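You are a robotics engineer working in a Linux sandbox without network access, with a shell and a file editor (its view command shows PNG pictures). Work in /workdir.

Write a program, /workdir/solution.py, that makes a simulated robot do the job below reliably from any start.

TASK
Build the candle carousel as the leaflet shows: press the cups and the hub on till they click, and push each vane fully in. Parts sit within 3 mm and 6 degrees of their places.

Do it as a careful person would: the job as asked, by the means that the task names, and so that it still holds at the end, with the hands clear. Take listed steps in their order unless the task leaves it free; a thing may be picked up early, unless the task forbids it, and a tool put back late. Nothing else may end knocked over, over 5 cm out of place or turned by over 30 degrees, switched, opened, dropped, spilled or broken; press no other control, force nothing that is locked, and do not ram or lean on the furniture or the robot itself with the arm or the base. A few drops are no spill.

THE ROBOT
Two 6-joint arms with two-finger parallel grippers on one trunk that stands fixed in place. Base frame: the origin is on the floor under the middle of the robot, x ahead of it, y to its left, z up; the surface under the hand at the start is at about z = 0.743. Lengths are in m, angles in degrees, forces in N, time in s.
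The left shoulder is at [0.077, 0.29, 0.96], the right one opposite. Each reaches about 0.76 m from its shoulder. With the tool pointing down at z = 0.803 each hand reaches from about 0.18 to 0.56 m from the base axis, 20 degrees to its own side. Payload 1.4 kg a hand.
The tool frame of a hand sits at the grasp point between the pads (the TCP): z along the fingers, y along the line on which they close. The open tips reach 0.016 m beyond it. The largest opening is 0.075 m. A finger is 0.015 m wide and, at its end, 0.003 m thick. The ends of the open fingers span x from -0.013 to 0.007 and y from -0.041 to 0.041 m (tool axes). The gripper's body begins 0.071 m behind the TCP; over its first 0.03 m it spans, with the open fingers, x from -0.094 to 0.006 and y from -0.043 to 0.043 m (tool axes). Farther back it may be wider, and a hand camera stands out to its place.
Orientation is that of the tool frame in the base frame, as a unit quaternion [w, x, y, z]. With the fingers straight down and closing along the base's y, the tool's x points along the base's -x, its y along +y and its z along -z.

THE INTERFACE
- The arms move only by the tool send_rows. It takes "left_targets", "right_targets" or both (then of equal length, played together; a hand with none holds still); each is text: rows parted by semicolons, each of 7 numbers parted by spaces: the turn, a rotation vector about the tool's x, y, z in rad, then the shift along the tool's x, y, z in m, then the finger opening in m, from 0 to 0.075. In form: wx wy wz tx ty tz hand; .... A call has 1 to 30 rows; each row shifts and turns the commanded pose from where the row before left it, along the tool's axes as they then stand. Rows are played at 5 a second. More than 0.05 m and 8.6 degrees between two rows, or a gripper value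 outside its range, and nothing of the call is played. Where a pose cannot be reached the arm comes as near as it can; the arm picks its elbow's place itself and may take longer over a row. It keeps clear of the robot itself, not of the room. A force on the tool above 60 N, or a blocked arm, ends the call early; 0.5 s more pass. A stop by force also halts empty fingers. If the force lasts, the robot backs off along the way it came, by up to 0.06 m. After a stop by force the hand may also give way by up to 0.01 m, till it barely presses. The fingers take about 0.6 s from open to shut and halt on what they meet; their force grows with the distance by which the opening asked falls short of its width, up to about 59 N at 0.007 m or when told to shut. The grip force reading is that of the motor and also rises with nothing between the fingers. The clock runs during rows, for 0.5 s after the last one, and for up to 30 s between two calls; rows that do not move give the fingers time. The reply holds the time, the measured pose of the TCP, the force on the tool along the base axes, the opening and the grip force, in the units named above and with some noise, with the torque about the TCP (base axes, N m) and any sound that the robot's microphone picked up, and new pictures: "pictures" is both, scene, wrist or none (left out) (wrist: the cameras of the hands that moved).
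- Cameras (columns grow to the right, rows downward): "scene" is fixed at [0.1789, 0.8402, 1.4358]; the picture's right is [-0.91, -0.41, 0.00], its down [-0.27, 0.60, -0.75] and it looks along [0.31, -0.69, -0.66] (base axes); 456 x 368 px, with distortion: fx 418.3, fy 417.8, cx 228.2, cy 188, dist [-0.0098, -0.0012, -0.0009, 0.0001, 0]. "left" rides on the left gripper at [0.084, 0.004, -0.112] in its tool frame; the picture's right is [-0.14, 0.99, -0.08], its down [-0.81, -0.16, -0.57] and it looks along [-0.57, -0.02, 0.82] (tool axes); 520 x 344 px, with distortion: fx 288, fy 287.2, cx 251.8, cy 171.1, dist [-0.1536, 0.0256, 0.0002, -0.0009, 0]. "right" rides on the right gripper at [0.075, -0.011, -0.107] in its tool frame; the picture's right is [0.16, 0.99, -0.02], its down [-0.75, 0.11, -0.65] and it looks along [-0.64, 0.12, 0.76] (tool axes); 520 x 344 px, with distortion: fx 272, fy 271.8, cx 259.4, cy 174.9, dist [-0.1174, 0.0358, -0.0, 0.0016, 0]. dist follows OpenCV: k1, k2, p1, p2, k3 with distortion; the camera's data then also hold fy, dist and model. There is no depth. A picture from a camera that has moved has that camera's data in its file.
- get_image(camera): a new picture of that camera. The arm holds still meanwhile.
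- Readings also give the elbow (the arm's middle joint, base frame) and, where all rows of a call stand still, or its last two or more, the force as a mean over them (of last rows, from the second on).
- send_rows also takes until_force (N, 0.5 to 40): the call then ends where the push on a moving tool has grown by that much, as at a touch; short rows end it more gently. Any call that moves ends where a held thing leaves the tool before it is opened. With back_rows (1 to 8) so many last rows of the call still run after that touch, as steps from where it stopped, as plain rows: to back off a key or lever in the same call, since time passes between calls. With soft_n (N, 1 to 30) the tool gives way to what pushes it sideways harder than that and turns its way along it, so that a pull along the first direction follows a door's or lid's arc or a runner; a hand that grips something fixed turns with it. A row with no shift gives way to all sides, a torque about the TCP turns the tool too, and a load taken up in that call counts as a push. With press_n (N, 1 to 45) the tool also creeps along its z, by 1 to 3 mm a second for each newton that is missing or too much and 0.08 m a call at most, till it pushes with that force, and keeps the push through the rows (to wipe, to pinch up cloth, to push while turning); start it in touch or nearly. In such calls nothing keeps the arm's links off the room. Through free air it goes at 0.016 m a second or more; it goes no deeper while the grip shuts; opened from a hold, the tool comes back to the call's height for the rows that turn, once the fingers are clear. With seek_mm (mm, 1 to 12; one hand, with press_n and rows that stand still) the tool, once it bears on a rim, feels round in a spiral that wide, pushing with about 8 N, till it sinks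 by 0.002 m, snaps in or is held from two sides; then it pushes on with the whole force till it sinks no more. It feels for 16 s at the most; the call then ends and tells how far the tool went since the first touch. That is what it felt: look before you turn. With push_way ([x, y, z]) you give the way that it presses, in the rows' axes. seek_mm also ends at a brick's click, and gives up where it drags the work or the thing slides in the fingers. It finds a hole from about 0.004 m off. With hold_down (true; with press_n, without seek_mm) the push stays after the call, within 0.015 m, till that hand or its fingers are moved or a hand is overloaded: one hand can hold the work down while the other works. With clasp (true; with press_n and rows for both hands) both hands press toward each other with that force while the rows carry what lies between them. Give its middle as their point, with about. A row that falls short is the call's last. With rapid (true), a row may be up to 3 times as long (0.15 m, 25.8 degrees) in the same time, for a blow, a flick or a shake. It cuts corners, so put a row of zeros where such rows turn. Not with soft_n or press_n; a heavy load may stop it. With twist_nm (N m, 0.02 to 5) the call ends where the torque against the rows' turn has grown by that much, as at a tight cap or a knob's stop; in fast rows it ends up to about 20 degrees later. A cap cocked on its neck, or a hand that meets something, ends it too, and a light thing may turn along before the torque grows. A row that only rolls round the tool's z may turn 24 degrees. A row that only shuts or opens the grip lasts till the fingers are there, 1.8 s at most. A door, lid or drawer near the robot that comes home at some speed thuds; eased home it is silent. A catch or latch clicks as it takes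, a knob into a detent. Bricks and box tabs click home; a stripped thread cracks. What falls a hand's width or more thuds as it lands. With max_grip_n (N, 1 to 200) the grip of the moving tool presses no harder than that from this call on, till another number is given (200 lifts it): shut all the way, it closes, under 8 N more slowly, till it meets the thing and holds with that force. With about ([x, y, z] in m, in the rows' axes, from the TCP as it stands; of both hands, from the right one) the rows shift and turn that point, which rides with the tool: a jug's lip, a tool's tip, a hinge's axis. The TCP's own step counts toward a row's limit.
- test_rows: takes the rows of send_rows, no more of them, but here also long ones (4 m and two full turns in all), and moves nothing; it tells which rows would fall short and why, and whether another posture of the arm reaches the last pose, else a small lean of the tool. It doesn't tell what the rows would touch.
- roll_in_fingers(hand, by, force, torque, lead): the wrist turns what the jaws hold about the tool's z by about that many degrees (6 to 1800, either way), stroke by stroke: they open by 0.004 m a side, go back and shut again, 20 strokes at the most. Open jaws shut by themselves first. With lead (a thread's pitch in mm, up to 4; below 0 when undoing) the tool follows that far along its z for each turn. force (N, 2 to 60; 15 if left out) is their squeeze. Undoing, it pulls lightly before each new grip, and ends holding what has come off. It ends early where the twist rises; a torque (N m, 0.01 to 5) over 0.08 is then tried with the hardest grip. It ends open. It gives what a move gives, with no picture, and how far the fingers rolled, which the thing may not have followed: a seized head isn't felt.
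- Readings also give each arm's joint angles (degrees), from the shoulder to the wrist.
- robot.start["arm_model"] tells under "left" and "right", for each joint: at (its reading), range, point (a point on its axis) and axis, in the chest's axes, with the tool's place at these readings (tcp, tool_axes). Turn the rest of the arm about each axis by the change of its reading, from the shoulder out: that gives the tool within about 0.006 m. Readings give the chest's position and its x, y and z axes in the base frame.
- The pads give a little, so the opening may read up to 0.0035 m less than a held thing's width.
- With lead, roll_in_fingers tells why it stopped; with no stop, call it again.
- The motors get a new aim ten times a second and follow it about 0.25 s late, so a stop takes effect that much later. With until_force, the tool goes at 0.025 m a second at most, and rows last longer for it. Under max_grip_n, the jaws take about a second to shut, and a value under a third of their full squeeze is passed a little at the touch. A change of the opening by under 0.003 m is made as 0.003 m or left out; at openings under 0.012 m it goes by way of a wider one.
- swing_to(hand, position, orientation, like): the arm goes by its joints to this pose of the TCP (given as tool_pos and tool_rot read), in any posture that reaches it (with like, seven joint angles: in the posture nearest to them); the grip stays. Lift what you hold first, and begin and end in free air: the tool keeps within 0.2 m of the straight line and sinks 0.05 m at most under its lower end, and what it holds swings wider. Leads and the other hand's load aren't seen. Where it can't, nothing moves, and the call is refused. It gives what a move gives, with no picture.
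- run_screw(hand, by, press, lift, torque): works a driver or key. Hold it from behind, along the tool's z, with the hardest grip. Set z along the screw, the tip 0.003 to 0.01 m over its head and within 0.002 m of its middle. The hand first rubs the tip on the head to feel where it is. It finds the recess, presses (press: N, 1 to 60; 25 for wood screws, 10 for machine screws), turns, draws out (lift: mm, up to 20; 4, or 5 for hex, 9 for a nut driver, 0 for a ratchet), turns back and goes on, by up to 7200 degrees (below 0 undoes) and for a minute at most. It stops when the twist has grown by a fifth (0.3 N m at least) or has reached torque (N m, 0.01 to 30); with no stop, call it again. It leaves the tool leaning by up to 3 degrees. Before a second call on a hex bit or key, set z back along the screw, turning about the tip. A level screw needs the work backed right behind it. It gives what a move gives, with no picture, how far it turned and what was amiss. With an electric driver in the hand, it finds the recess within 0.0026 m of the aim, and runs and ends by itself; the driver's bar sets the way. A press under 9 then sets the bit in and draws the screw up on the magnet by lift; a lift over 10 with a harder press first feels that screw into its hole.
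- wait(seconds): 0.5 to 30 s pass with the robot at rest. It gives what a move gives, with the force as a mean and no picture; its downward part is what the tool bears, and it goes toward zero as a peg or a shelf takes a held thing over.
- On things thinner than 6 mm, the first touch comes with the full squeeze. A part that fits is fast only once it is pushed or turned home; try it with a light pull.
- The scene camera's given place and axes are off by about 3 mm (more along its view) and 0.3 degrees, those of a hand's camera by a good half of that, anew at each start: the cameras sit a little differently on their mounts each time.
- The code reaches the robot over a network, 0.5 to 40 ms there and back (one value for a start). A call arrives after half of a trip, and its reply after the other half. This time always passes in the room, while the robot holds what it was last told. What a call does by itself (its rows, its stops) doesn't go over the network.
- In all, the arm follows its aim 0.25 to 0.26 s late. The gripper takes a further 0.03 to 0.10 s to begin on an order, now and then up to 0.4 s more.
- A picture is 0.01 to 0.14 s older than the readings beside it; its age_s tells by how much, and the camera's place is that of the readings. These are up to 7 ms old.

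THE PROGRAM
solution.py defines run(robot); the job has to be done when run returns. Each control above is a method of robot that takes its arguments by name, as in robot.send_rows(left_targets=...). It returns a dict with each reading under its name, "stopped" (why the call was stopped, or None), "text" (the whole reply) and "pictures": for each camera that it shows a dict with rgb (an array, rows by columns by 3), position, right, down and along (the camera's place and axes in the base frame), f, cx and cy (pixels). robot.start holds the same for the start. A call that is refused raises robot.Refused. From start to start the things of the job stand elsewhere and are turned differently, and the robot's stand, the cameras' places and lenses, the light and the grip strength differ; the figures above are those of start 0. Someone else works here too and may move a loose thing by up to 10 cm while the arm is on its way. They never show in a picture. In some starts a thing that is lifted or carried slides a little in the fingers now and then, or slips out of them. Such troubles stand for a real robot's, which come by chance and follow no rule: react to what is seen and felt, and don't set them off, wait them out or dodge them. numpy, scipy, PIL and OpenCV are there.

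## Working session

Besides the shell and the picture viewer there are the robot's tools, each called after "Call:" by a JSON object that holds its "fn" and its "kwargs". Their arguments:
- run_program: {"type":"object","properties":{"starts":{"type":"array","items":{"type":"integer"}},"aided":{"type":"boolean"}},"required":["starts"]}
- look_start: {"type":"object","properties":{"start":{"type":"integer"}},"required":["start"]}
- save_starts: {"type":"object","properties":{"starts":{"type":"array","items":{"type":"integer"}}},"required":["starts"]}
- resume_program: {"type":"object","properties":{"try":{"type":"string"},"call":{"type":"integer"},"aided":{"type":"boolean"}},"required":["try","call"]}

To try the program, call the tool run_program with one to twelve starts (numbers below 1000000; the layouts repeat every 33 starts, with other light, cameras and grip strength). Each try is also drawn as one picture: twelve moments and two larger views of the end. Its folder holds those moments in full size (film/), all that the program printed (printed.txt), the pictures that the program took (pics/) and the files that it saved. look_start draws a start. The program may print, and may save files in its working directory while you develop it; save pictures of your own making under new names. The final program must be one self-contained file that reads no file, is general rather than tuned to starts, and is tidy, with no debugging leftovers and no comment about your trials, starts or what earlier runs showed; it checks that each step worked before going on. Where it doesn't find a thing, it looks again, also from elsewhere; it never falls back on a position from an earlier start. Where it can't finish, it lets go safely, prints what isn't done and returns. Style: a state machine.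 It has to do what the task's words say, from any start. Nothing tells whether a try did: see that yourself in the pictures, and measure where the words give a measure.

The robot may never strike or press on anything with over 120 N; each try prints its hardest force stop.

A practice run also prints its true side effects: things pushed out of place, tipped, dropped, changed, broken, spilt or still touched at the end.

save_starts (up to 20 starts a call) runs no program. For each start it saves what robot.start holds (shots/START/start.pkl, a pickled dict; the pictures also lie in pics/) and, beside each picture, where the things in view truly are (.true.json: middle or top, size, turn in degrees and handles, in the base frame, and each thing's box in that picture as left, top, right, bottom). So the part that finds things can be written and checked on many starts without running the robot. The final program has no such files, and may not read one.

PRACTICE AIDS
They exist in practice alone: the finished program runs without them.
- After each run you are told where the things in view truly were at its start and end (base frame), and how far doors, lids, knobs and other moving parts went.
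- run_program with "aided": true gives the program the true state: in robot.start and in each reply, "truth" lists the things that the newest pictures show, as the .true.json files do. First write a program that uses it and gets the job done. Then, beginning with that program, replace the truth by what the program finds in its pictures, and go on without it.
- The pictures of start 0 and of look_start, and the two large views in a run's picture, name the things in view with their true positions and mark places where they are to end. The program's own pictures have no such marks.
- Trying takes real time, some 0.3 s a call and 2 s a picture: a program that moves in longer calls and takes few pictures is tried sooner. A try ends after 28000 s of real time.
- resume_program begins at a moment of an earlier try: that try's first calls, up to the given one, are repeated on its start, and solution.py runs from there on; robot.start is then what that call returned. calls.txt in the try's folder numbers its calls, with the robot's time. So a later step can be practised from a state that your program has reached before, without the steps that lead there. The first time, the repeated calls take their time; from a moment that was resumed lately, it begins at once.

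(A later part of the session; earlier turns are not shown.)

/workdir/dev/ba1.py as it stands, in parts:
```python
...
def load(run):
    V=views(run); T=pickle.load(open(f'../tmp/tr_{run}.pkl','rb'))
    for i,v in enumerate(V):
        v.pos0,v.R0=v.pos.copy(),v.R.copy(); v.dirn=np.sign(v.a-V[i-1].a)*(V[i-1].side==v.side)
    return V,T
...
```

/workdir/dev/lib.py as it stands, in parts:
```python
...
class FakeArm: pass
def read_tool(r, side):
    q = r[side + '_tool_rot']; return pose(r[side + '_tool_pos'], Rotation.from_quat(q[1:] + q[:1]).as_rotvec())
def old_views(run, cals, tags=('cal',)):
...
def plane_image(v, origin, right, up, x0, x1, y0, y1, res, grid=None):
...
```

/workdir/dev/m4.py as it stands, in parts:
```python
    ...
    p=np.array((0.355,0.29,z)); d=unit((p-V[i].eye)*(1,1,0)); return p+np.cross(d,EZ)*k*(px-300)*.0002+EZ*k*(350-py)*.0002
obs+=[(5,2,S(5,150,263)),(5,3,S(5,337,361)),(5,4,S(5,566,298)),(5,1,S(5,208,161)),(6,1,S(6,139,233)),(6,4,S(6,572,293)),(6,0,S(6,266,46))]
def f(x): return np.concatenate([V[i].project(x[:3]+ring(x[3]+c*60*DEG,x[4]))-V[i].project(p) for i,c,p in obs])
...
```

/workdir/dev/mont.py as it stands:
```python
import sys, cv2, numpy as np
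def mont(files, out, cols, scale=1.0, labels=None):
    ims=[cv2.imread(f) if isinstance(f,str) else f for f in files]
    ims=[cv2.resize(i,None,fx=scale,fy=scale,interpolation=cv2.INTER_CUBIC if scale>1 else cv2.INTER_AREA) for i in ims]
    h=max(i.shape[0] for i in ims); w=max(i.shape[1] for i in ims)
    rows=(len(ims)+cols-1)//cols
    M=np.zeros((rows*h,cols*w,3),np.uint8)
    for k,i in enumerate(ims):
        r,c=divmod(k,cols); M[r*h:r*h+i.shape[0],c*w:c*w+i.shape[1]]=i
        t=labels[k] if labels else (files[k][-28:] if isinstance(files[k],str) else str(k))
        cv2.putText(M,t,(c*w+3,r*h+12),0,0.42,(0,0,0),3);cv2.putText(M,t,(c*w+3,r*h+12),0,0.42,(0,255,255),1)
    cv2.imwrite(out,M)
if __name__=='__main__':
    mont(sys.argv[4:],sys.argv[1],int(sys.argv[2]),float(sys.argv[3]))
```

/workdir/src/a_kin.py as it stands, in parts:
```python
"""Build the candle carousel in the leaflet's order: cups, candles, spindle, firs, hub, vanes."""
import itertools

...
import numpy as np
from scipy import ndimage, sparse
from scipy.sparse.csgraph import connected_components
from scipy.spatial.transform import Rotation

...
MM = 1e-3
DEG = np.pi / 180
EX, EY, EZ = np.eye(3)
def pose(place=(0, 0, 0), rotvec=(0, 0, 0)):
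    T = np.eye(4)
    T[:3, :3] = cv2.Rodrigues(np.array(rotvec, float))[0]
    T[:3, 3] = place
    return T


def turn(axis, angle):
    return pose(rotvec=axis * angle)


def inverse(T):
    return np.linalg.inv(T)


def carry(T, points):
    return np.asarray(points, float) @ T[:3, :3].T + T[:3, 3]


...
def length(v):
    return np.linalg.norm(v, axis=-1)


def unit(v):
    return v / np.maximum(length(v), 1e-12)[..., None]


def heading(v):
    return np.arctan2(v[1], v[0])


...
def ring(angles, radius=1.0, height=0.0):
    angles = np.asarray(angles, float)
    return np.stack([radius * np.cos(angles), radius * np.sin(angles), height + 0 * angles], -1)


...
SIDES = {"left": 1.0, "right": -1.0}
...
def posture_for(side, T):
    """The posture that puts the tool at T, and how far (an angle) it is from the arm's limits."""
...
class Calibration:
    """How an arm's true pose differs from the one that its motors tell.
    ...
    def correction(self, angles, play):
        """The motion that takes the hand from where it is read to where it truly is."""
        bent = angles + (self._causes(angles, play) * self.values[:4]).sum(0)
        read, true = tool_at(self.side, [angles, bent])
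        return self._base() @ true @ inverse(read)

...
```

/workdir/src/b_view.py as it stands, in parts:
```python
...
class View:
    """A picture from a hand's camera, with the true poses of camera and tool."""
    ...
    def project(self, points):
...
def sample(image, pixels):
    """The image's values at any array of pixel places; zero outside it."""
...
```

View /workdir/tmp/a.png

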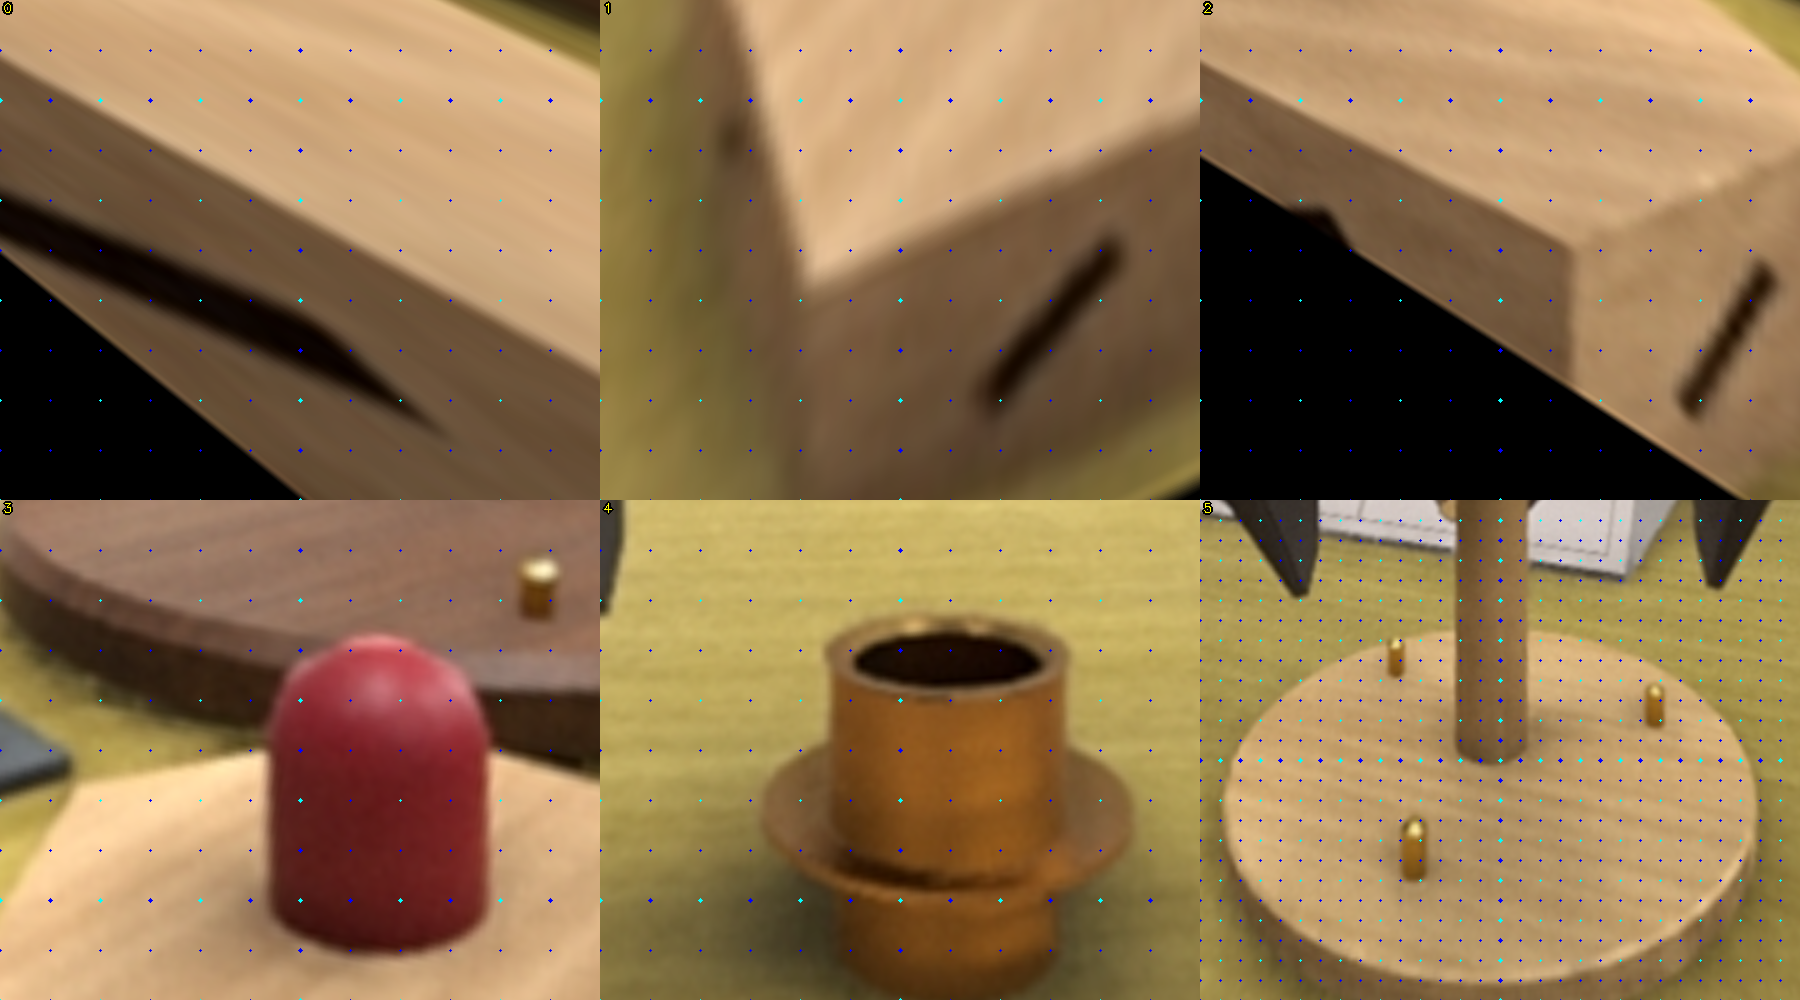

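```bash
cd /workdir/dev && sed -i 's/(5,2,S(5,150,263)),(5,3,S(5,337,361)),(5,4,S(5,566,298)),(5,1,S(5,208,161))/(5,1,S(5,150,263)),(5,2,S(5,337,361)),(5,3,S(5,566,298)),(5,0,S(5,208,161))/; s/face(5,3),face(6,2),face(4,3),side(5,x\[:3\],.03,-.01,.04,.0001).*\],/face(5,2),face(5,1),face(6,2),side(5,x[:3],.03,-.01,.04,.0001)],/; s/,3,1)$/,4,0.7)/' m4.py && python3 m4.py
```

```text
[347.38 280.37 774.4  309.04  44.22] 17.706780661318888 41.61827296351114 26.72973847603502 [-0.31 -0.56 -0.41 -0.84  0.42  0.34 -0.72 -0.28 -0.04 -0.    0.31  0.66  0.49  0.06  0.23 -0.77  0.32 -0.58 -0.39  0.19 -0.18  0.52  0.09  0.75 -0.55  0.85]
```

View /workdir/tmp/a.png

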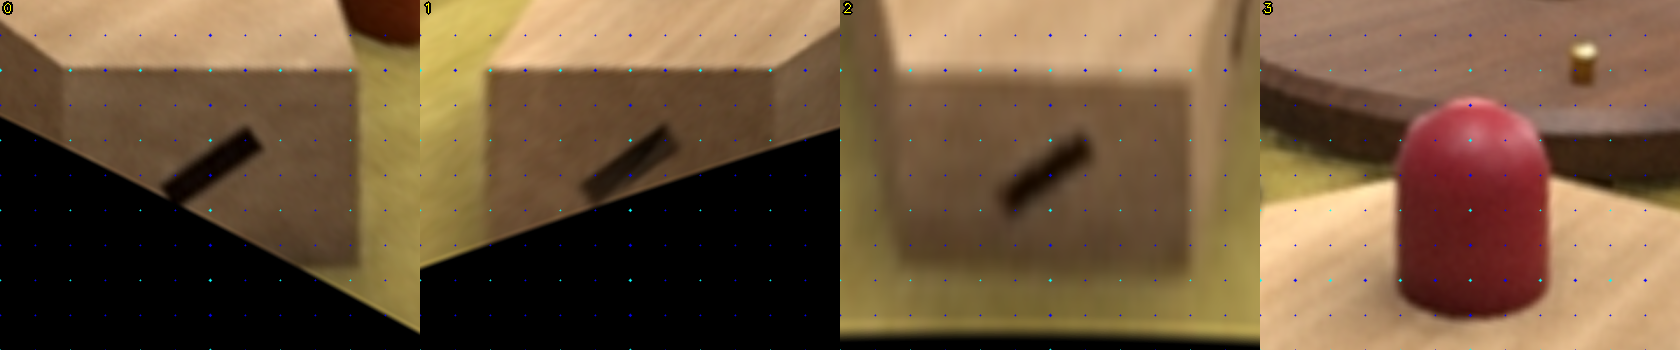

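```bash
cd /workdir && sed -i 's/^from scipy import ndimage, sparse$/from scipy import ndimage, signal, sparse/; s/^from scipy.spatial.transform import Rotation$/from scipy.spatial import ConvexHull, cKDTree\nfrom scipy.spatial.transform import Rotation/' src/a_kin.py && cat > src/c_parts.py <<'EOF'


# ---------------------------------------------------------------------------
# The kit's parts, each made of convex pieces, and how they are fitted to pictures.
# ---------------------------------------------------------------------------

def redness(colour):
    return (colour[..., 0] - colour[..., 1]) / (colour[..., 0] + colour[..., 1] + 10)


def greenness(colour):
    return -redness(colour)


def yellowness(colour):
    return (colour[..., 1] - colour[..., 2]) / (colour[..., 1] + colour[..., 2] + 10)


def lightness(colour):
    return 0.5 * np.log(colour.sum(-1) + 30)


def darkness(colour):
    return -lightness(colour)


class Piece:
    """A convex body or a flat face. Its cue is a measure of colour that is higher on it than beside it."""

    def __init__(self, corners, cue=None, weight=1.0):
        self.corners, self.cue, self.weight = np.array(corners, float) * MM, cue, weight
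        solid = np.linalg.matrix_rank(self.corners - self.corners[0], 1e-6) == 3
        self.planes = np.unique(ConvexHull(self.corners).equations.round(6), axis=0) if solid else None

    def hides(self, points, eye):
        start = points @ self.planes[:, :3].T + self.planes[:, 3] + 0.3 * MM
        rate = (eye - points) @ self.planes[:, :3].T + 1e-12
        cross = -start / rate
        return np.where(rate < 0, cross, 0).max(1) < np.where(rate > 0, cross, 1).min(1)

    def skin(self, step=2.5 * MM):
        low, high = self.corners.min(0), self.corners.max(0)
        axes = [np.linspace(a, b, int((b - a) / step) + 2) for a, b in zip(low, high)]
        grid = np.stack(np.meshgrid(*axes), -1).reshape(-1, 3)
        outside = grid @ self.planes[:, :3].T + self.planes[:, 3]
        gap, face = outside.max(1), outside.argmax(1)
        return (grid - gap[:, None] * self.planes[face, :3])[abs(gap) < step / 2]


def turned(*profile, at=(0, 0, 0)):
    """The corners of a round body, from its (radius, height) pairs in mm."""
    count = 4 * int(2.5 * np.sqrt(max(radius for radius, _ in profile)))
    return np.concatenate([ring(np.arange(count) * 2 * np.pi / count, radius, height) for radius, height in profile]) + at


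def slab(outline, *heights):
    return [(x, y, z) for z in heights for x, y, *_ in outline]


STUDS = ring(np.arange(4) * 90 * DEG, 92, 16)
PEGS = ring(np.arange(3) * 120 * DEG, 42, 8)
SLOT_SLANT = 35 * DEG
SLOTS = [turn(EZ, a) @ pose((36, 0, 14), EX * SLOT_SLANT) for a in np.arange(6) * 60 * DEG]
HEXAGON = ring((np.arange(6) + 0.5) * 60 * DEG, 41.57)
BLADE = [(x, y * way) for x, y in [(22, 8), (86, 22), (96, 19), (100, 11)] for way in (1, -1)]
TAB = [(x, y * way) for x, y in [(0, 6.5), (2, 8), (22, 8)] for way in (1, -1)]

SHAPES = {
    "foot": [Piece(turned((112, 0), (112, 12), (108, 16)), darkness),
             Piece(turned((11.5, 16), (11.5, 22)), None, 0.0), Piece(turned((11.5, 21.5)), yellowness, 2.0),
             Piece(turned((3, 22), (3, 73), (2, 74)))]
            + [Piece(turned((2.5, 0), (2.5, 5), (1.8, 6), at=stud), yellowness, 2.0) for stud in STUDS],
    "cup": [Piece(turned((11.5, 0), (11.5, 28))), Piece(turned((11.5, 9), (18, 12), (18, 13))), Piece(turned((9.3, 28)))],
    "candle": [Piece(turned((8.5, 0), (9, 1), (9, 58), (4, 68)), redness)],
    "spindle": [Piece(turned((60, 0), (60, 8)), None, 0.5), Piece(turned((60, 8))), Piece(turned((9, 8), (9, 190))),
                Piece(turned((4, 190), (4, 204), (3, 205)))]
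               + [Piece(turned((2.2, 0), (2.2, 8), (1.5, 9), at=peg), yellowness, 2.0) for peg in PEGS],
    "fir": [Piece(turned((9.3, 0), (9.3, 10)), None, 0.5), Piece(turned((14.5, 10), (14.5, 19), (10.5, 28)), greenness),
            Piece(turned((12.2, 28), (7, 42)), greenness), Piece(turned((8.2, 42), (1.2, 62)), greenness)],
    "hub": [Piece(slab(HEXAGON, 0, 28), None, 0.5), Piece(slab(HEXAGON, 28)),
            Piece(turned((11, 28), (11, 44), (8, 51), (3, 54)), redness)]
           + [Piece(carry(slot, slab([(0, -8), (0, 8)], -2, 2)), darkness, 2.0) for slot in SLOTS],
    "vane": [Piece(slab(outline, -2, 2), None, 0.0) for outline in (BLADE, TAB)]
            + [Piece(slab(outline, z), lightness) for outline in (BLADE, TAB) for z in (-2, 2)],
}
SKINS = {kind: np.concatenate([p.skin() for p in pieces if p.planes is not None]) for kind, pieces in SHAPES.items()}


class Part:
    def __init__(self, kind, at, scale):
        self.kind, self.pose, self.scale = kind, at, scale
        self.seat = None

    @property
    def place(self):
        return self.pose[:3, 3]

    def point(self, local):
        """Where a point of the part's drawing (in metres) is."""
        return carry(self.pose, np.asarray(local) * self.scale)

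    def middle(self):
        return self.point(SKINS[self.kind].mean(0))

    def skin(self):
        return self.point(SKINS[self.kind])

    def hides(self, points, eye):
        points, eye = (carry(inverse(self.pose), p) / self.scale for p in (points, eye))
        hidden, along = np.zeros(len(points), bool), unit(eye - points)
        for piece in SHAPES[self.kind]:
            centre = piece.corners.mean(0)
            near = length(np.cross(centre - points, along)) < length(piece.corners - centre).max()
            if piece.planes is not None and near.any():
                hidden[near] |= piece.hides(points[near], eye)
        return hidden


def outline_of(part, view, others=(), spacing=3.0):
    """The visible points of the part's outlines: places, pixels, outward normals and piece numbers."""
    found = [(np.zeros((0, 3)), np.zeros((0, 3)), np.zeros(0, int))]
    for number, piece in enumerate(SHAPES[part.kind]):
        corners = part.point(piece.corners)
        local = (corners - view.eye) @ view.camera[:3, :3]
        corners, local = corners[local[:, 2] > 0.02], local[local[:, 2] > 0.02]
        if not piece.weight or len(corners) < 3 or (piece.planes is None and part.hides(corners.mean(0)[None], view.eye)[0]):
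            continue
        flat = local[:, :2] / local[:, 2:] * view.focal
        loop = cv2.convexHull(flat.astype(np.float32), returnPoints=False).ravel()
        loop = np.r_[loop, loop[0]]
        run = np.r_[0, np.cumsum(np.minimum(length(np.diff(flat[loop], axis=0)), 400))]
        count = int(np.clip(run[-1] / spacing, 10, 150))
        marks = np.interp((np.arange(count) + 0.5) / count * run[-1], run, np.arange(len(loop)))
        edge = np.minimum(marks.astype(int), len(loop) - 2)
        along = corners[loop[edge + 1]] - corners[loop[edge]]
        found.append((corners[loop[edge]] + (marks - edge)[:, None] * along, unit(along), np.full(count, number)))
    points, along, numbers = (np.concatenate(column) for column in zip(*found))
    pixels = view.project(points)
    seen = sample(view.free, pixels) > 4
    if part.kind == "vane":
        seen &= abs(carry(inverse(part.pose), points)[:, 0] / part.scale - BLADE[0][0] * MM) > 0.01 * MM
    for other in {part, *others}:
        seen[seen] = ~other.hides(points[seen], view.eye)
    normals = unit(view.project(points + along * 0.1 * MM) - pixels)[:, ::-1] * (1, -1)
    return points[seen], pixels[seen], normals[seen], numbers[seen]


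def edge_profiles(part, view, pixels, normals, numbers, reach):
    """How much like the part's edge the picture is at each half pixel along each normal, from 0 to 1."""
    steps = np.arange(-2 * reach - 4, 2 * reach + 5) / 2
    line = pixels[:, None] + normals[:, None] * steps[:, None]
    aside = (normals[:, ::-1] * (0.6, -0.6))[:, None]
    one, two = sample(view.colour, line + aside), sample(view.colour, line - aside)
    colour = (one + two) / 2
    slope = length(colour[:, 5:-3] - colour[:, 3:-5]) - 0.5 * length(one - two)[:, 4:-4]
    slope = np.maximum(slope, 0) * (sample(view.free, line[:, 4:-4]) > 3)
    for number, piece in enumerate(SHAPES[part.kind]):
        if piece.cue:
            cue = piece.cue(colour[numbers == number])
            slope[numbers == number] *= np.clip((cue[:, :-8] - cue[:, 8:]) / 0.08, 0.05, 1)
    return slope / (slope + 8)


def freedoms(shift, tilt=(0, 0, 0), growth=0.0, axes=np.eye(3)):
    """The ways in which a pose is in doubt (mm and degrees along the axes), as columns."""
    doubt = np.diag(np.r_[np.multiply(shift, MM), np.multiply(tilt, DEG), growth])
    doubt[:6] = np.kron(np.eye(2), axes) @ doubt[:6]
    return doubt[:, doubt.any(0)]


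def best_shift(profiles, rates, weights, reach):
    """A search for the change of pose that brings most of an outline onto edges."""
    random = np.random.default_rng(0)
    centres, rows = np.zeros((1, rates.shape[1])), np.arange(len(profiles))
    for spread, blur in ((1.3, 3.0), (0.5, 2.0), (0.2, 1.5), (0.08, 1.0)):
        soft = np.pad(ndimage.gaussian_filter1d(profiles, blur, axis=1) - profiles.mean(1, keepdims=True), ((0, 0), (1, 1)))
        tries = np.r_[centres, centres[random.integers(len(centres), size=400)] + spread * random.standard_normal((400, rates.shape[1]))]
        index = np.clip(np.round(2 * (tries @ rates.T + reach)).astype(int) + 1, 0, soft.shape[1] - 1)
        merit = soft[rows, index] @ weights / weights.sum() - 0.002 * (tries ** 2).sum(1)
        centres = tries[np.argsort(-merit)[:8]]
    return centres[0]


def fit(doubts, views, others=(), slack=0.7 * MM):
    """Move the parts, each within its freedoms, till their outlines lie on the pictures' edges.

    Each camera may be off by slack. For each part, gives the share of its outline that found an edge.
    """
    parts, starts = list(doubts), np.cumsum([0] + [ways.shape[1] for ways in doubts.values()])
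    state = np.zeros(starts[-1] + 3 * len(views))
    origins = [(part.pose, part.scale, part.middle()) for part in parts]
    views = [copy.copy(view) for view in views]
    for stage in range(3):
        rates, lines, weights, owners = [], [], [], []
        for (i, part), (j, view) in itertools.product(enumerate(parts), enumerate(views)):
            points, pixels, normals, numbers = outline_of(part, view, [*parts, *others])
            pull = ((view.project(points[:, None] + np.eye(3) * 1e-5) - pixels[:, None]) * normals[:, None]).sum(2) / 1e-5
            rate = np.zeros((len(points), len(state)))
            twist = np.c_[pull, np.cross(points - part.middle(), pull), ((points - part.place) * pull).sum(1)]
            rate[:, starts[i]:starts[i + 1]] = twist @ doubts[part]
            rate[:, starts[-1] + 3 * j:starts[-1] + 3 * j + 3] = -pull * slack
            rates.append(rate)
            lines.append((part, view, pixels, normals, numbers))
            weights.append(np.array([piece.weight for piece in SHAPES[part.kind]])[numbers])
            owners.append(np.full(len(points), i))
        rates, weights, owners = (np.concatenate(column) for column in (rates, weights, owners))
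        if len(rates) < 8:
            return [0.0] * len(parts)
        reach = 4 if stage else int(np.clip(3 * np.percentile(length(rates), 90), 4, 45))
        profiles = np.concatenate([edge_profiles(*line, reach) for line in lines])
        steps, rows, change = np.arange(-2 * reach, 2 * reach + 1) / 2, np.arange(len(rates)), np.zeros(len(state))
        for i in range(len(parts) if stage == 0 else 0):
            mine = np.flatnonzero(owners == i)
            mine, columns = mine[::len(mine) // 700 + 1], slice(starts[i], starts[i + 1])
            if len(mine) >= 8:
                change[columns] = best_shift(profiles[mine], rates[mine, columns], weights[mine], reach)
        peaks = profiles * (profiles >= ndimage.maximum_filter1d(profiles, 3, axis=1))
        for width in ((2.5, 2.0, 1.5), (2.0, 1.5, 1.2), (1.2, 1.0))[stage]:
            now = rates @ change
            best = (peaks ** 2 * np.exp(-0.5 * ((steps - now[:, None]) / width) ** 2))[:, 1:-1].argmax(1) + 1
            before, here, after = (profiles[rows, best + k] for k in (-1, 0, 1))
            edge = steps[best] + np.clip(0.25 * (after - before) / np.maximum(2 * here - before - after, 1e-6), -0.25, 0.25)
            match = np.clip(2.5 * peaks[rows, best] - 0.3, 0, 1) / (1 + ((edge - now) / width) ** 4)
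            firm = rates.T * (2 * weights * match)
            change = np.linalg.solve(firm @ rates + np.eye(len(state)), firm @ edge - state)
        state += change
        for i, (part, (first, scale, middle)) in enumerate(zip(parts, origins)):
            twist = doubts[part] @ state[starts[i]:starts[i + 1]]
            part.pose, part.scale = pose(middle + twist[:3], twist[3:6]) @ pose(-middle) @ first, scale * (1 + twist[6])
        for view, shift in zip(views, state[starts[-1]:].reshape(-1, 3)):
            view.eye = view.camera[:3, 3] + shift * slack
    return [(weights * match)[owners == i].sum() / (weights[owners == i].sum() + 5) for i in range(len(parts))]
EOF
sed -i 's/^import itertools$/import copy\nimport itertools/' src/a_kin.py
cat >> dev/lib.py <<'EOF'
def overlay(v, parts, others=(), crop=None, zoom=3, size=None):
    im = cv2.resize(v.rgb[..., ::-1], None, fx=zoom, fy=zoom, interpolation=cv2.INTER_CUBIC); allp = []
    for p in parts:
        px = outline_of(p, v, [*parts, *others])[1]; allp.append(px)
        for q in (px + 0.5) * zoom - 0.5: cv2.circle(im, tuple(np.round(q * 16).astype(int)), 14, (255, 255, 0), -1, cv2.LINE_AA, 4)
    if crop and len(allp[0]):
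        a = np.maximum(allp[0].min(0) - crop, 0).astype(int) * zoom; b = (allp[0].max(0) + crop).astype(int) * zoom; im = im[a[1]:b[1], a[0]:b[0]]
    if size: s = min(size[0] / im.shape[1], size[1] / im.shape[0]); im = cv2.resize(im, None, fx=s, fy=s, interpolation=cv2.INTER_AREA if s < 1 else cv2.INTER_CUBIC)
    return im[::-1, ::-1].copy()
def load_cals(s):
    cal = pickle.load(open('/workdir/tmp/cal2.pkl', 'rb')); cals = {k: Calibration(k) for k in SIDES}
    for k in SIDES: cals[k].values = cal[s][k]
    return cals
EOF
cat > dev/m5.py <<'EOF'
t0=__import__('time').time()
from lib import *
print('load',time.time()-t0,{k:len(s) for k,s in SKINS.items()})
V = old_views('009_start4', load_cals(4)); k=1.0625; z=0.746; ims=[]
for kind,at,vs,yaw in [('foot',pose((0.503,0.125,z),EZ*(-83+45)*DEG),[1,14,2,13,15,16,17,18],3),('cup',pose((0.425,-0.346,z)),[26,24,25,23],0),('candle',pose((0.35,0.209,z)),[4,1,2,3,5,6],0),('fir',pose((0.385,0.45,z)),[4,7,8,9,3,1],0),
   ('spindle',pose((0.608,-0.098,z),EZ*(-84+30)*DEG),[22,20,19,21],20),('hub',pose((0.347,0.280,z),EZ*47.7*DEG),[5,6,1,2,3,4],3),('vane',pose((0.49,0.327,z+.016),EZ*-86*DEG)@pose((-.053,0,0)),[0,1,2,3,6,7],3)]:
    p=Part(kind,at,k); t=time.time(); s=fit({p:freedoms((3,3,2),(0,0,yaw),0.02)},[V[i] for i in vs])
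    print(kind,'%.2f %.2fs'%(s[0],time.time()-t),p.place*1000,'%.1f %.4f'%(heading(p.pose[:,0])/DEG,p.scale))
    ims+=[overlay(V[i],[p],crop=10,zoom=4,size=(460,400)) for i in vs[:2 if kind not in('candle','fir') else 1]]
mont(ims,'/workdir/tmp/a.png',4,1)
EOF
cd dev && python3 m5.py
```

```text
load 0.9046273231506348 {'foot': 15172, 'cup': 1014, 'candle': 918, 'spindle': 7162, 'fir': 1162, 'hub': 3082, 'vane': 1194}
foot 0.71 0.10s [500.87 124.58 744.73] -38.3 1.0596
cup 0.70 0.04s [ 421.54 -346.76  744.16] 0.0 1.0541
candle 0.89 0.03s [347.49 208.95 745.11] 0.0 1.0556
fir 0.66 0.05s [382.14 450.64 747.99] 0.0 1.0318
spindle 0.79 0.05s [602.25 -99.14 746.46] -53.9 1.0494
hub 0.82 0.11s [346.96 280.77 744.82] 46.9 1.0589
vane 0.94 0.06s [484.81 380.04 758.35] -86.0 1.0621
```

View /workdir/tmp/a.png

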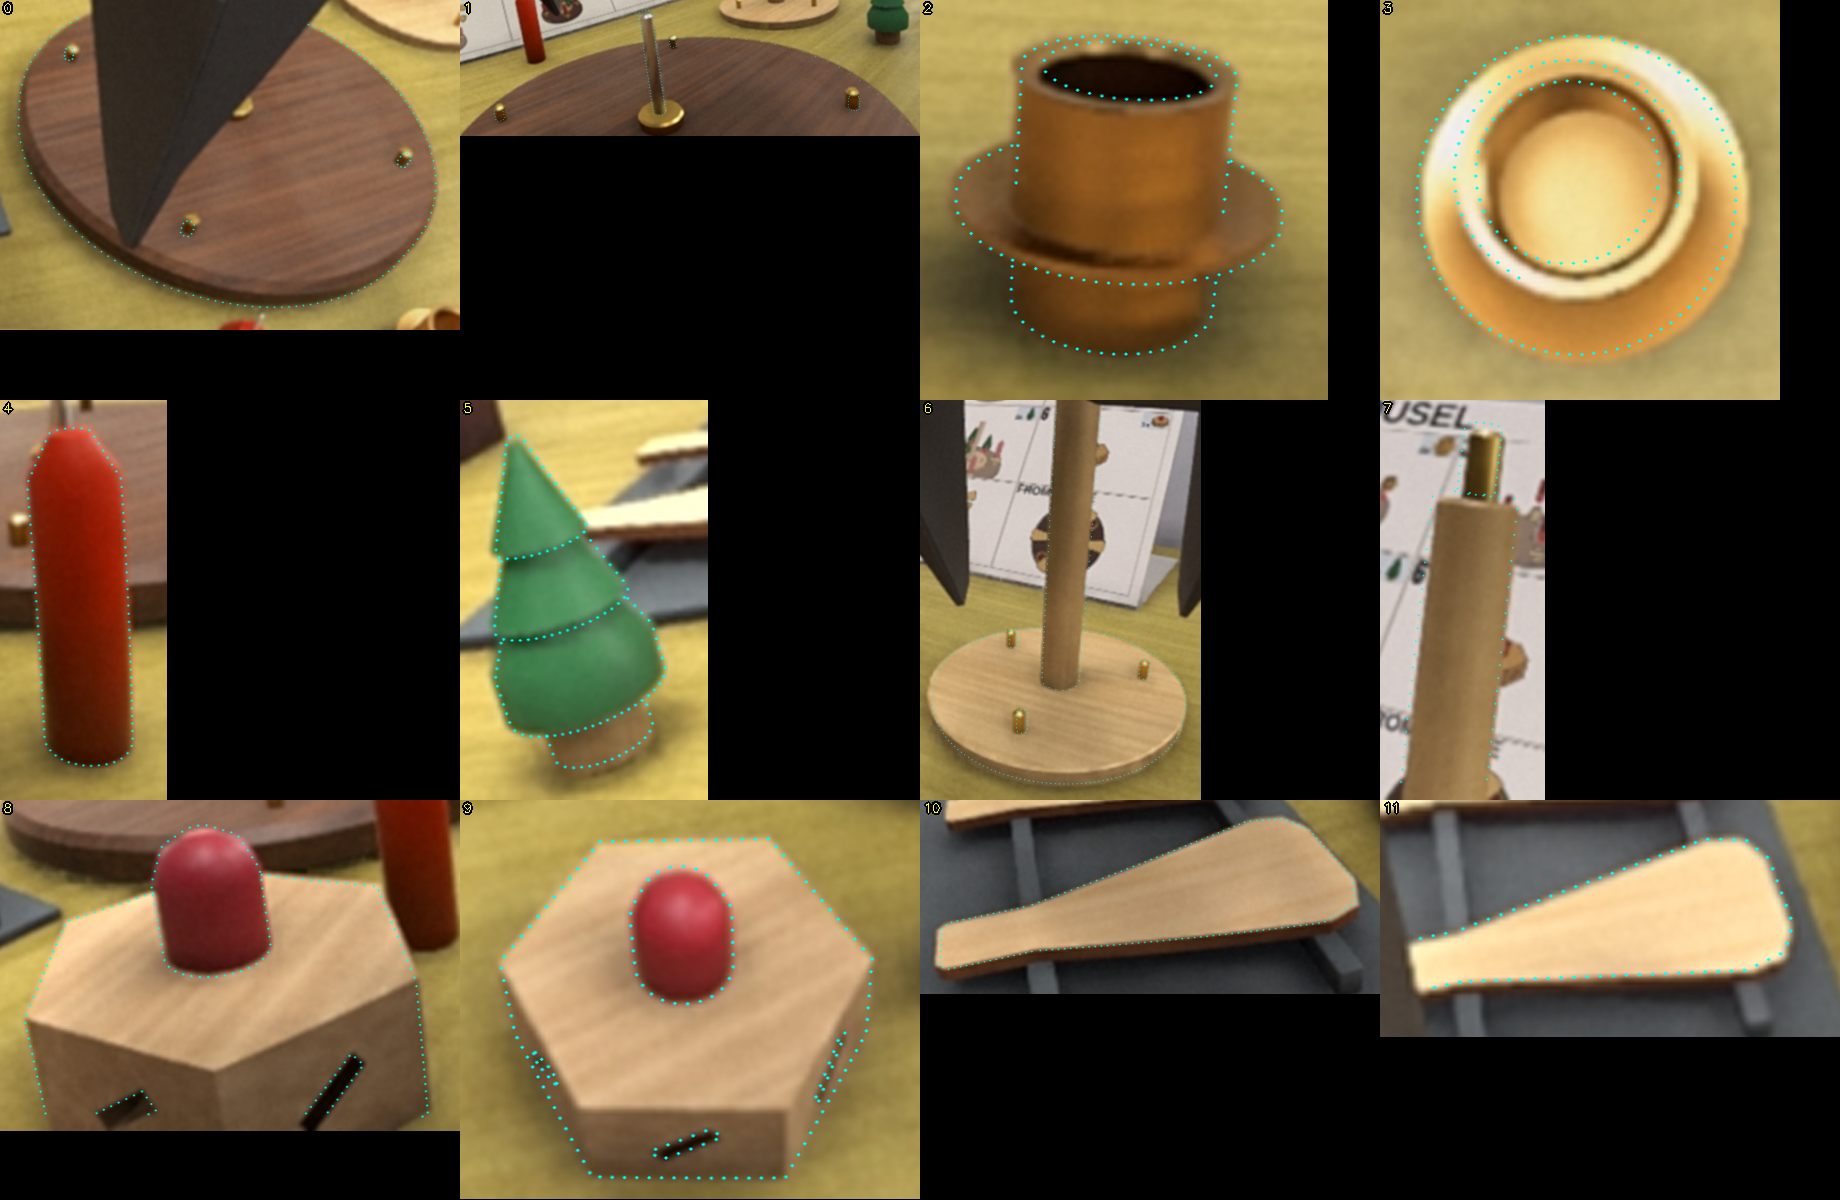

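```bash
cd /workdir && python3 - <<'EOF'
import re
s=open('src/c_parts.py').read()
s=s.replace('''    def __init__(self, corners, cue=None, weight=1.0):
        self.corners, self.cue, self.weight = np.array(corners, float) * MM, cue, weight
        solid = np.linalg.matrix_rank(self.corners - self.corners[0], 1e-6) == 3
        self.planes = np.unique(ConvexHull(self.corners).equations.round(6), axis=0) if solid else None
''','''    def __init__(self, corners, cue=None, weight=1.0, facing=None):
        self.corners, self.cue, self.weight, self.facing = np.array(corners, float) * MM, cue, weight, facing
        self.planes = np.unique(ConvexHull(self.corners).equations.round(6), axis=0) if facing is None else None
''')
s=s.replace('Piece(turned((11.5, 21.5)), yellowness, 2.0)','Piece(turned((11.5, 21.8)), yellowness, 2.0, EZ)').replace('Piece(turned((9.3, 28)))','Piece(turned((9.3, 28)), facing=EZ)').replace('Piece(turned((60, 8)))','Piece(turned((60, 8)), facing=EZ)').replace('Piece(slab(HEXAGON, 28))','Piece(slab(HEXAGON, 28), facing=EZ)').replace('darkness, 2.0) for slot','darkness, 2.0, slot[:3, 0]) for slot').replace('Piece(slab(outline, z), lightness) for','Piece(slab(outline, z), lightness, 1.0, EZ * np.sign(z)) for')
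s=s.replace('''        corners, local = corners[local[:, 2] > 0.02], local[local[:, 2] > 0.02]
        if not piece.weight or len(corners) < 3 or (piece.planes is None and part.hides(corners.mean(0)[None], view.eye)[0]):
''','''        away = piece.facing is not None and unit(view.eye - corners.mean(0)) @ part.pose[:3, :3] @ piece.facing < 0.15
        corners, local = corners[local[:, 2] > 0.02], local[local[:, 2] > 0.02]
        if away or not piece.weight or len(corners) < 3:
''')
open('src/c_parts.py','w').write(s)
EOF
cat > dev/m6.py <<'EOF'
from lib import *
cals=load_cals(0); ims=[]
def box(x,y,z): return np.array(list(itertools.product(x,y,z)),float)
for tag, side, cp, cR, r in pickle.load(open('/workdir/runs/007_start0/log.pkl','rb')):
    if tag!='cal' and r.get('pictures') and 'right' in r['pictures'] and side and 'left_tool_pos' in r:
        a = FakeArm(); a.read_tool = read_tool(r, 'right'); a.angles = posture_for('right', a.read_tool)[0]; a.play=0; a.width=r['right_gripper_width']; a.calibration=cals['right']
        v=View(r['pictures']['right'],a); T=read_tool(r,'left'); T=cals['left'].correction(posture_for('left',T)[0],0)@T
        e=carry(inverse(T),v.eye); print(tag,e)
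        if abs(e[1])>abs(e[0]): ims.append(plane_image(v,T[:3,3],T[:3,0],-T[:3,2],-.17,.14,-.03,.3,.0007,0.01))
        else: ims.append(plane_image(v,carry(T,(0.08 if e[0]>0 else -0.044,0,0)),T[:3,1],-T[:3,2],-.155,.155,-.03,.3,.0007,0.01))
mont(ims[:8],'/workdir/tmp/a.png',4,1)
EOF
cd dev && python3 m6.py
```

```text
Traceback (most recent call last):
  File "/workdir/dev/m6.py", line 11, in <module>
    mont(ims[:8],'/workdir/tmp/a.png',4,1)
    ~~~~^^^^^^^^^^^^^^^^^^^^^^^^^^^^^^^^^^
  File "/workdir/dev/mont.py", line 5, in mont
    h=max(i.shape[0] for i in ims); w=max(i.shape[1] for i in ims)
ValueError: max() iterable argument is empty
```

View /workdir/tmp/a.png

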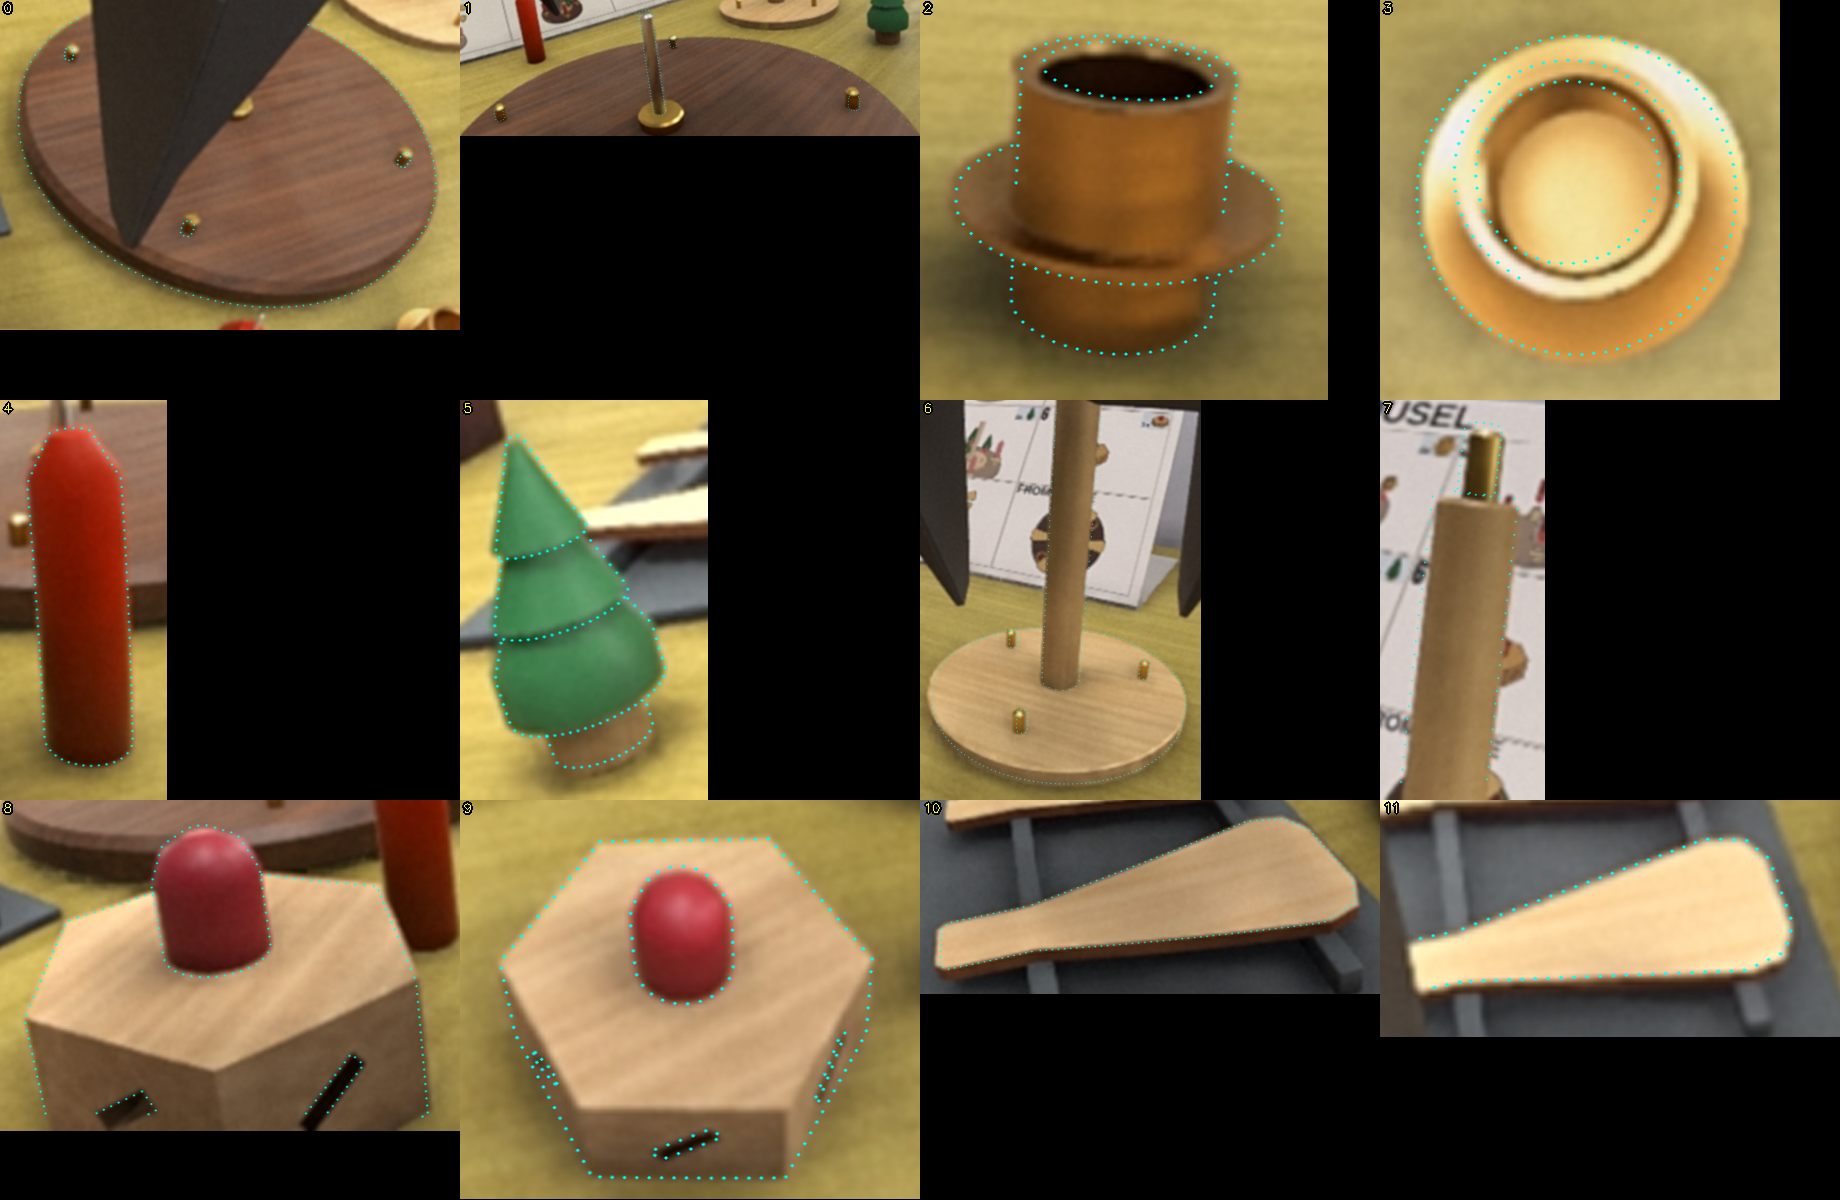

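```bash
cd /workdir/dev && tail -22 e4.py | cut -c1-220; python3 - <<'EOF'
import pickle
L=pickle.load(open('/workdir/runs/007_start0/log.pkl','rb'))
print([(t,s,list(r.get('pictures') or {}),'left_tool_pos' in r) for t,s,_,_,r in L if t!='cal'])
EOF
```

```text
        jgo(L, [0.36, 0.3, 1.05], ori(0, 50)); jgo(Rr, [0.33, -0.25, 1.0], ori(0, 30))
      rng = np.random.default_rng(int(ft[0] * 1000))
      for A, B in ((L, Rr), (Rr, L)):
        g = SG[A.side]
        jgo(B, [0.3, -g * 0.45, 1.0], ori(-g * 30, 20))
        n = 0
        while n < 40:
            tgt = np.array([rng.uniform(0.33, ft[0] + 0.1), g * rng.uniform(-0.1, 0.4), 0.75])
            az = np.degrees(np.arctan2(tgt[1] - g * 0.3, tgt[0] - 0.06))
            R = Rz(az + rng.uniform(-1, 1) * rng.choice([10, 40, 90])) @ Rx(rng.uniform(-20, 20)) @ ori(0, rng.uniform(-15, 45))
            p = tgt - R @ (np.array([0.082, 0, -0.11]) + rng.uniform(0.25, 0.45) * np.array([-0.38, 0, 0.925]))
            if ik(A.side, p, R)[1] < 5: continue
            ok = True
            for pp, RR in jlow(A, p, R):
                for q in (pp, pp + RR @ [0.085, 0, -0.11], pp + RR @ [-0.07, 0, -0.07]):
                    if q[2] < 0.86 or q[0] < 0.2 or q[0] > ft[0] + 0.1 or (np.hypot(q[0] - sp[0], q[1] - sp[1]) < 0.2 and q[2] < 0.99 and A is Rr) or q[1] * g < -0.1: ok = False
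            if not ok: continue
            n += 1
            r = jgo(A, p, R, w=0.075 if n % 2 else 0.0, pictures='wrist', tag='cal')
            sp = ([t['centre'] for t in r['truth'] if 'spindle' in t['name']] + [sp])[0]
            if any('out of reach' in k for k in r): A.cp, A.cR = A.p.copy(), A.R.copy()
    save()
[('start', None, ['scene', 'right', 'left'], True), ('', 'right', [], True), ('', 'left', [], True), ('', 'right', [], True), ('', 'left', [], True), ('img', 'right', ['right'], False), ('', 'left', [], True), ('img', 'right', ['right'], False), ('', 'left', [], True), ('img', 'right', ['right'], False), ('', 'left', [], True), ('img', 'right', ['right'], False), ('', 'left', [], True), ('img', 'right', ['right'], False), ('', 'left', [], True), ('img', 'right', ['right'], False), ('', 'left', [], True), ('img', 'right', ['right'], False), ('', 'left', [], True), ('img', 'right', ['right'], False), ('', 'left', [], True), ('', 'right', [], True), ('', 'right', [], True), ('', 'left', [], True)]
```

```bash
cd /workdir/dev && sed -i "s/    if tag!='cal' and r.get.*/    if tag!='img': last=r\n    else:\n        r={**last,**r}/" m6.py && python3 m6.py
```

```text
img [ 0.01 -0.34 -0.07]
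img [ 0.01 -0.34 -0.06]
img [-0.02 -0.28 -0.05]
img [-0.28  0.02 -0.05]
img [-0.28  0.02 -0.05]
img [ 0.32 -0.01 -0.05]
img [ 0.35  0.   -0.16]
img [ 0.   -0.35 -0.16]
```

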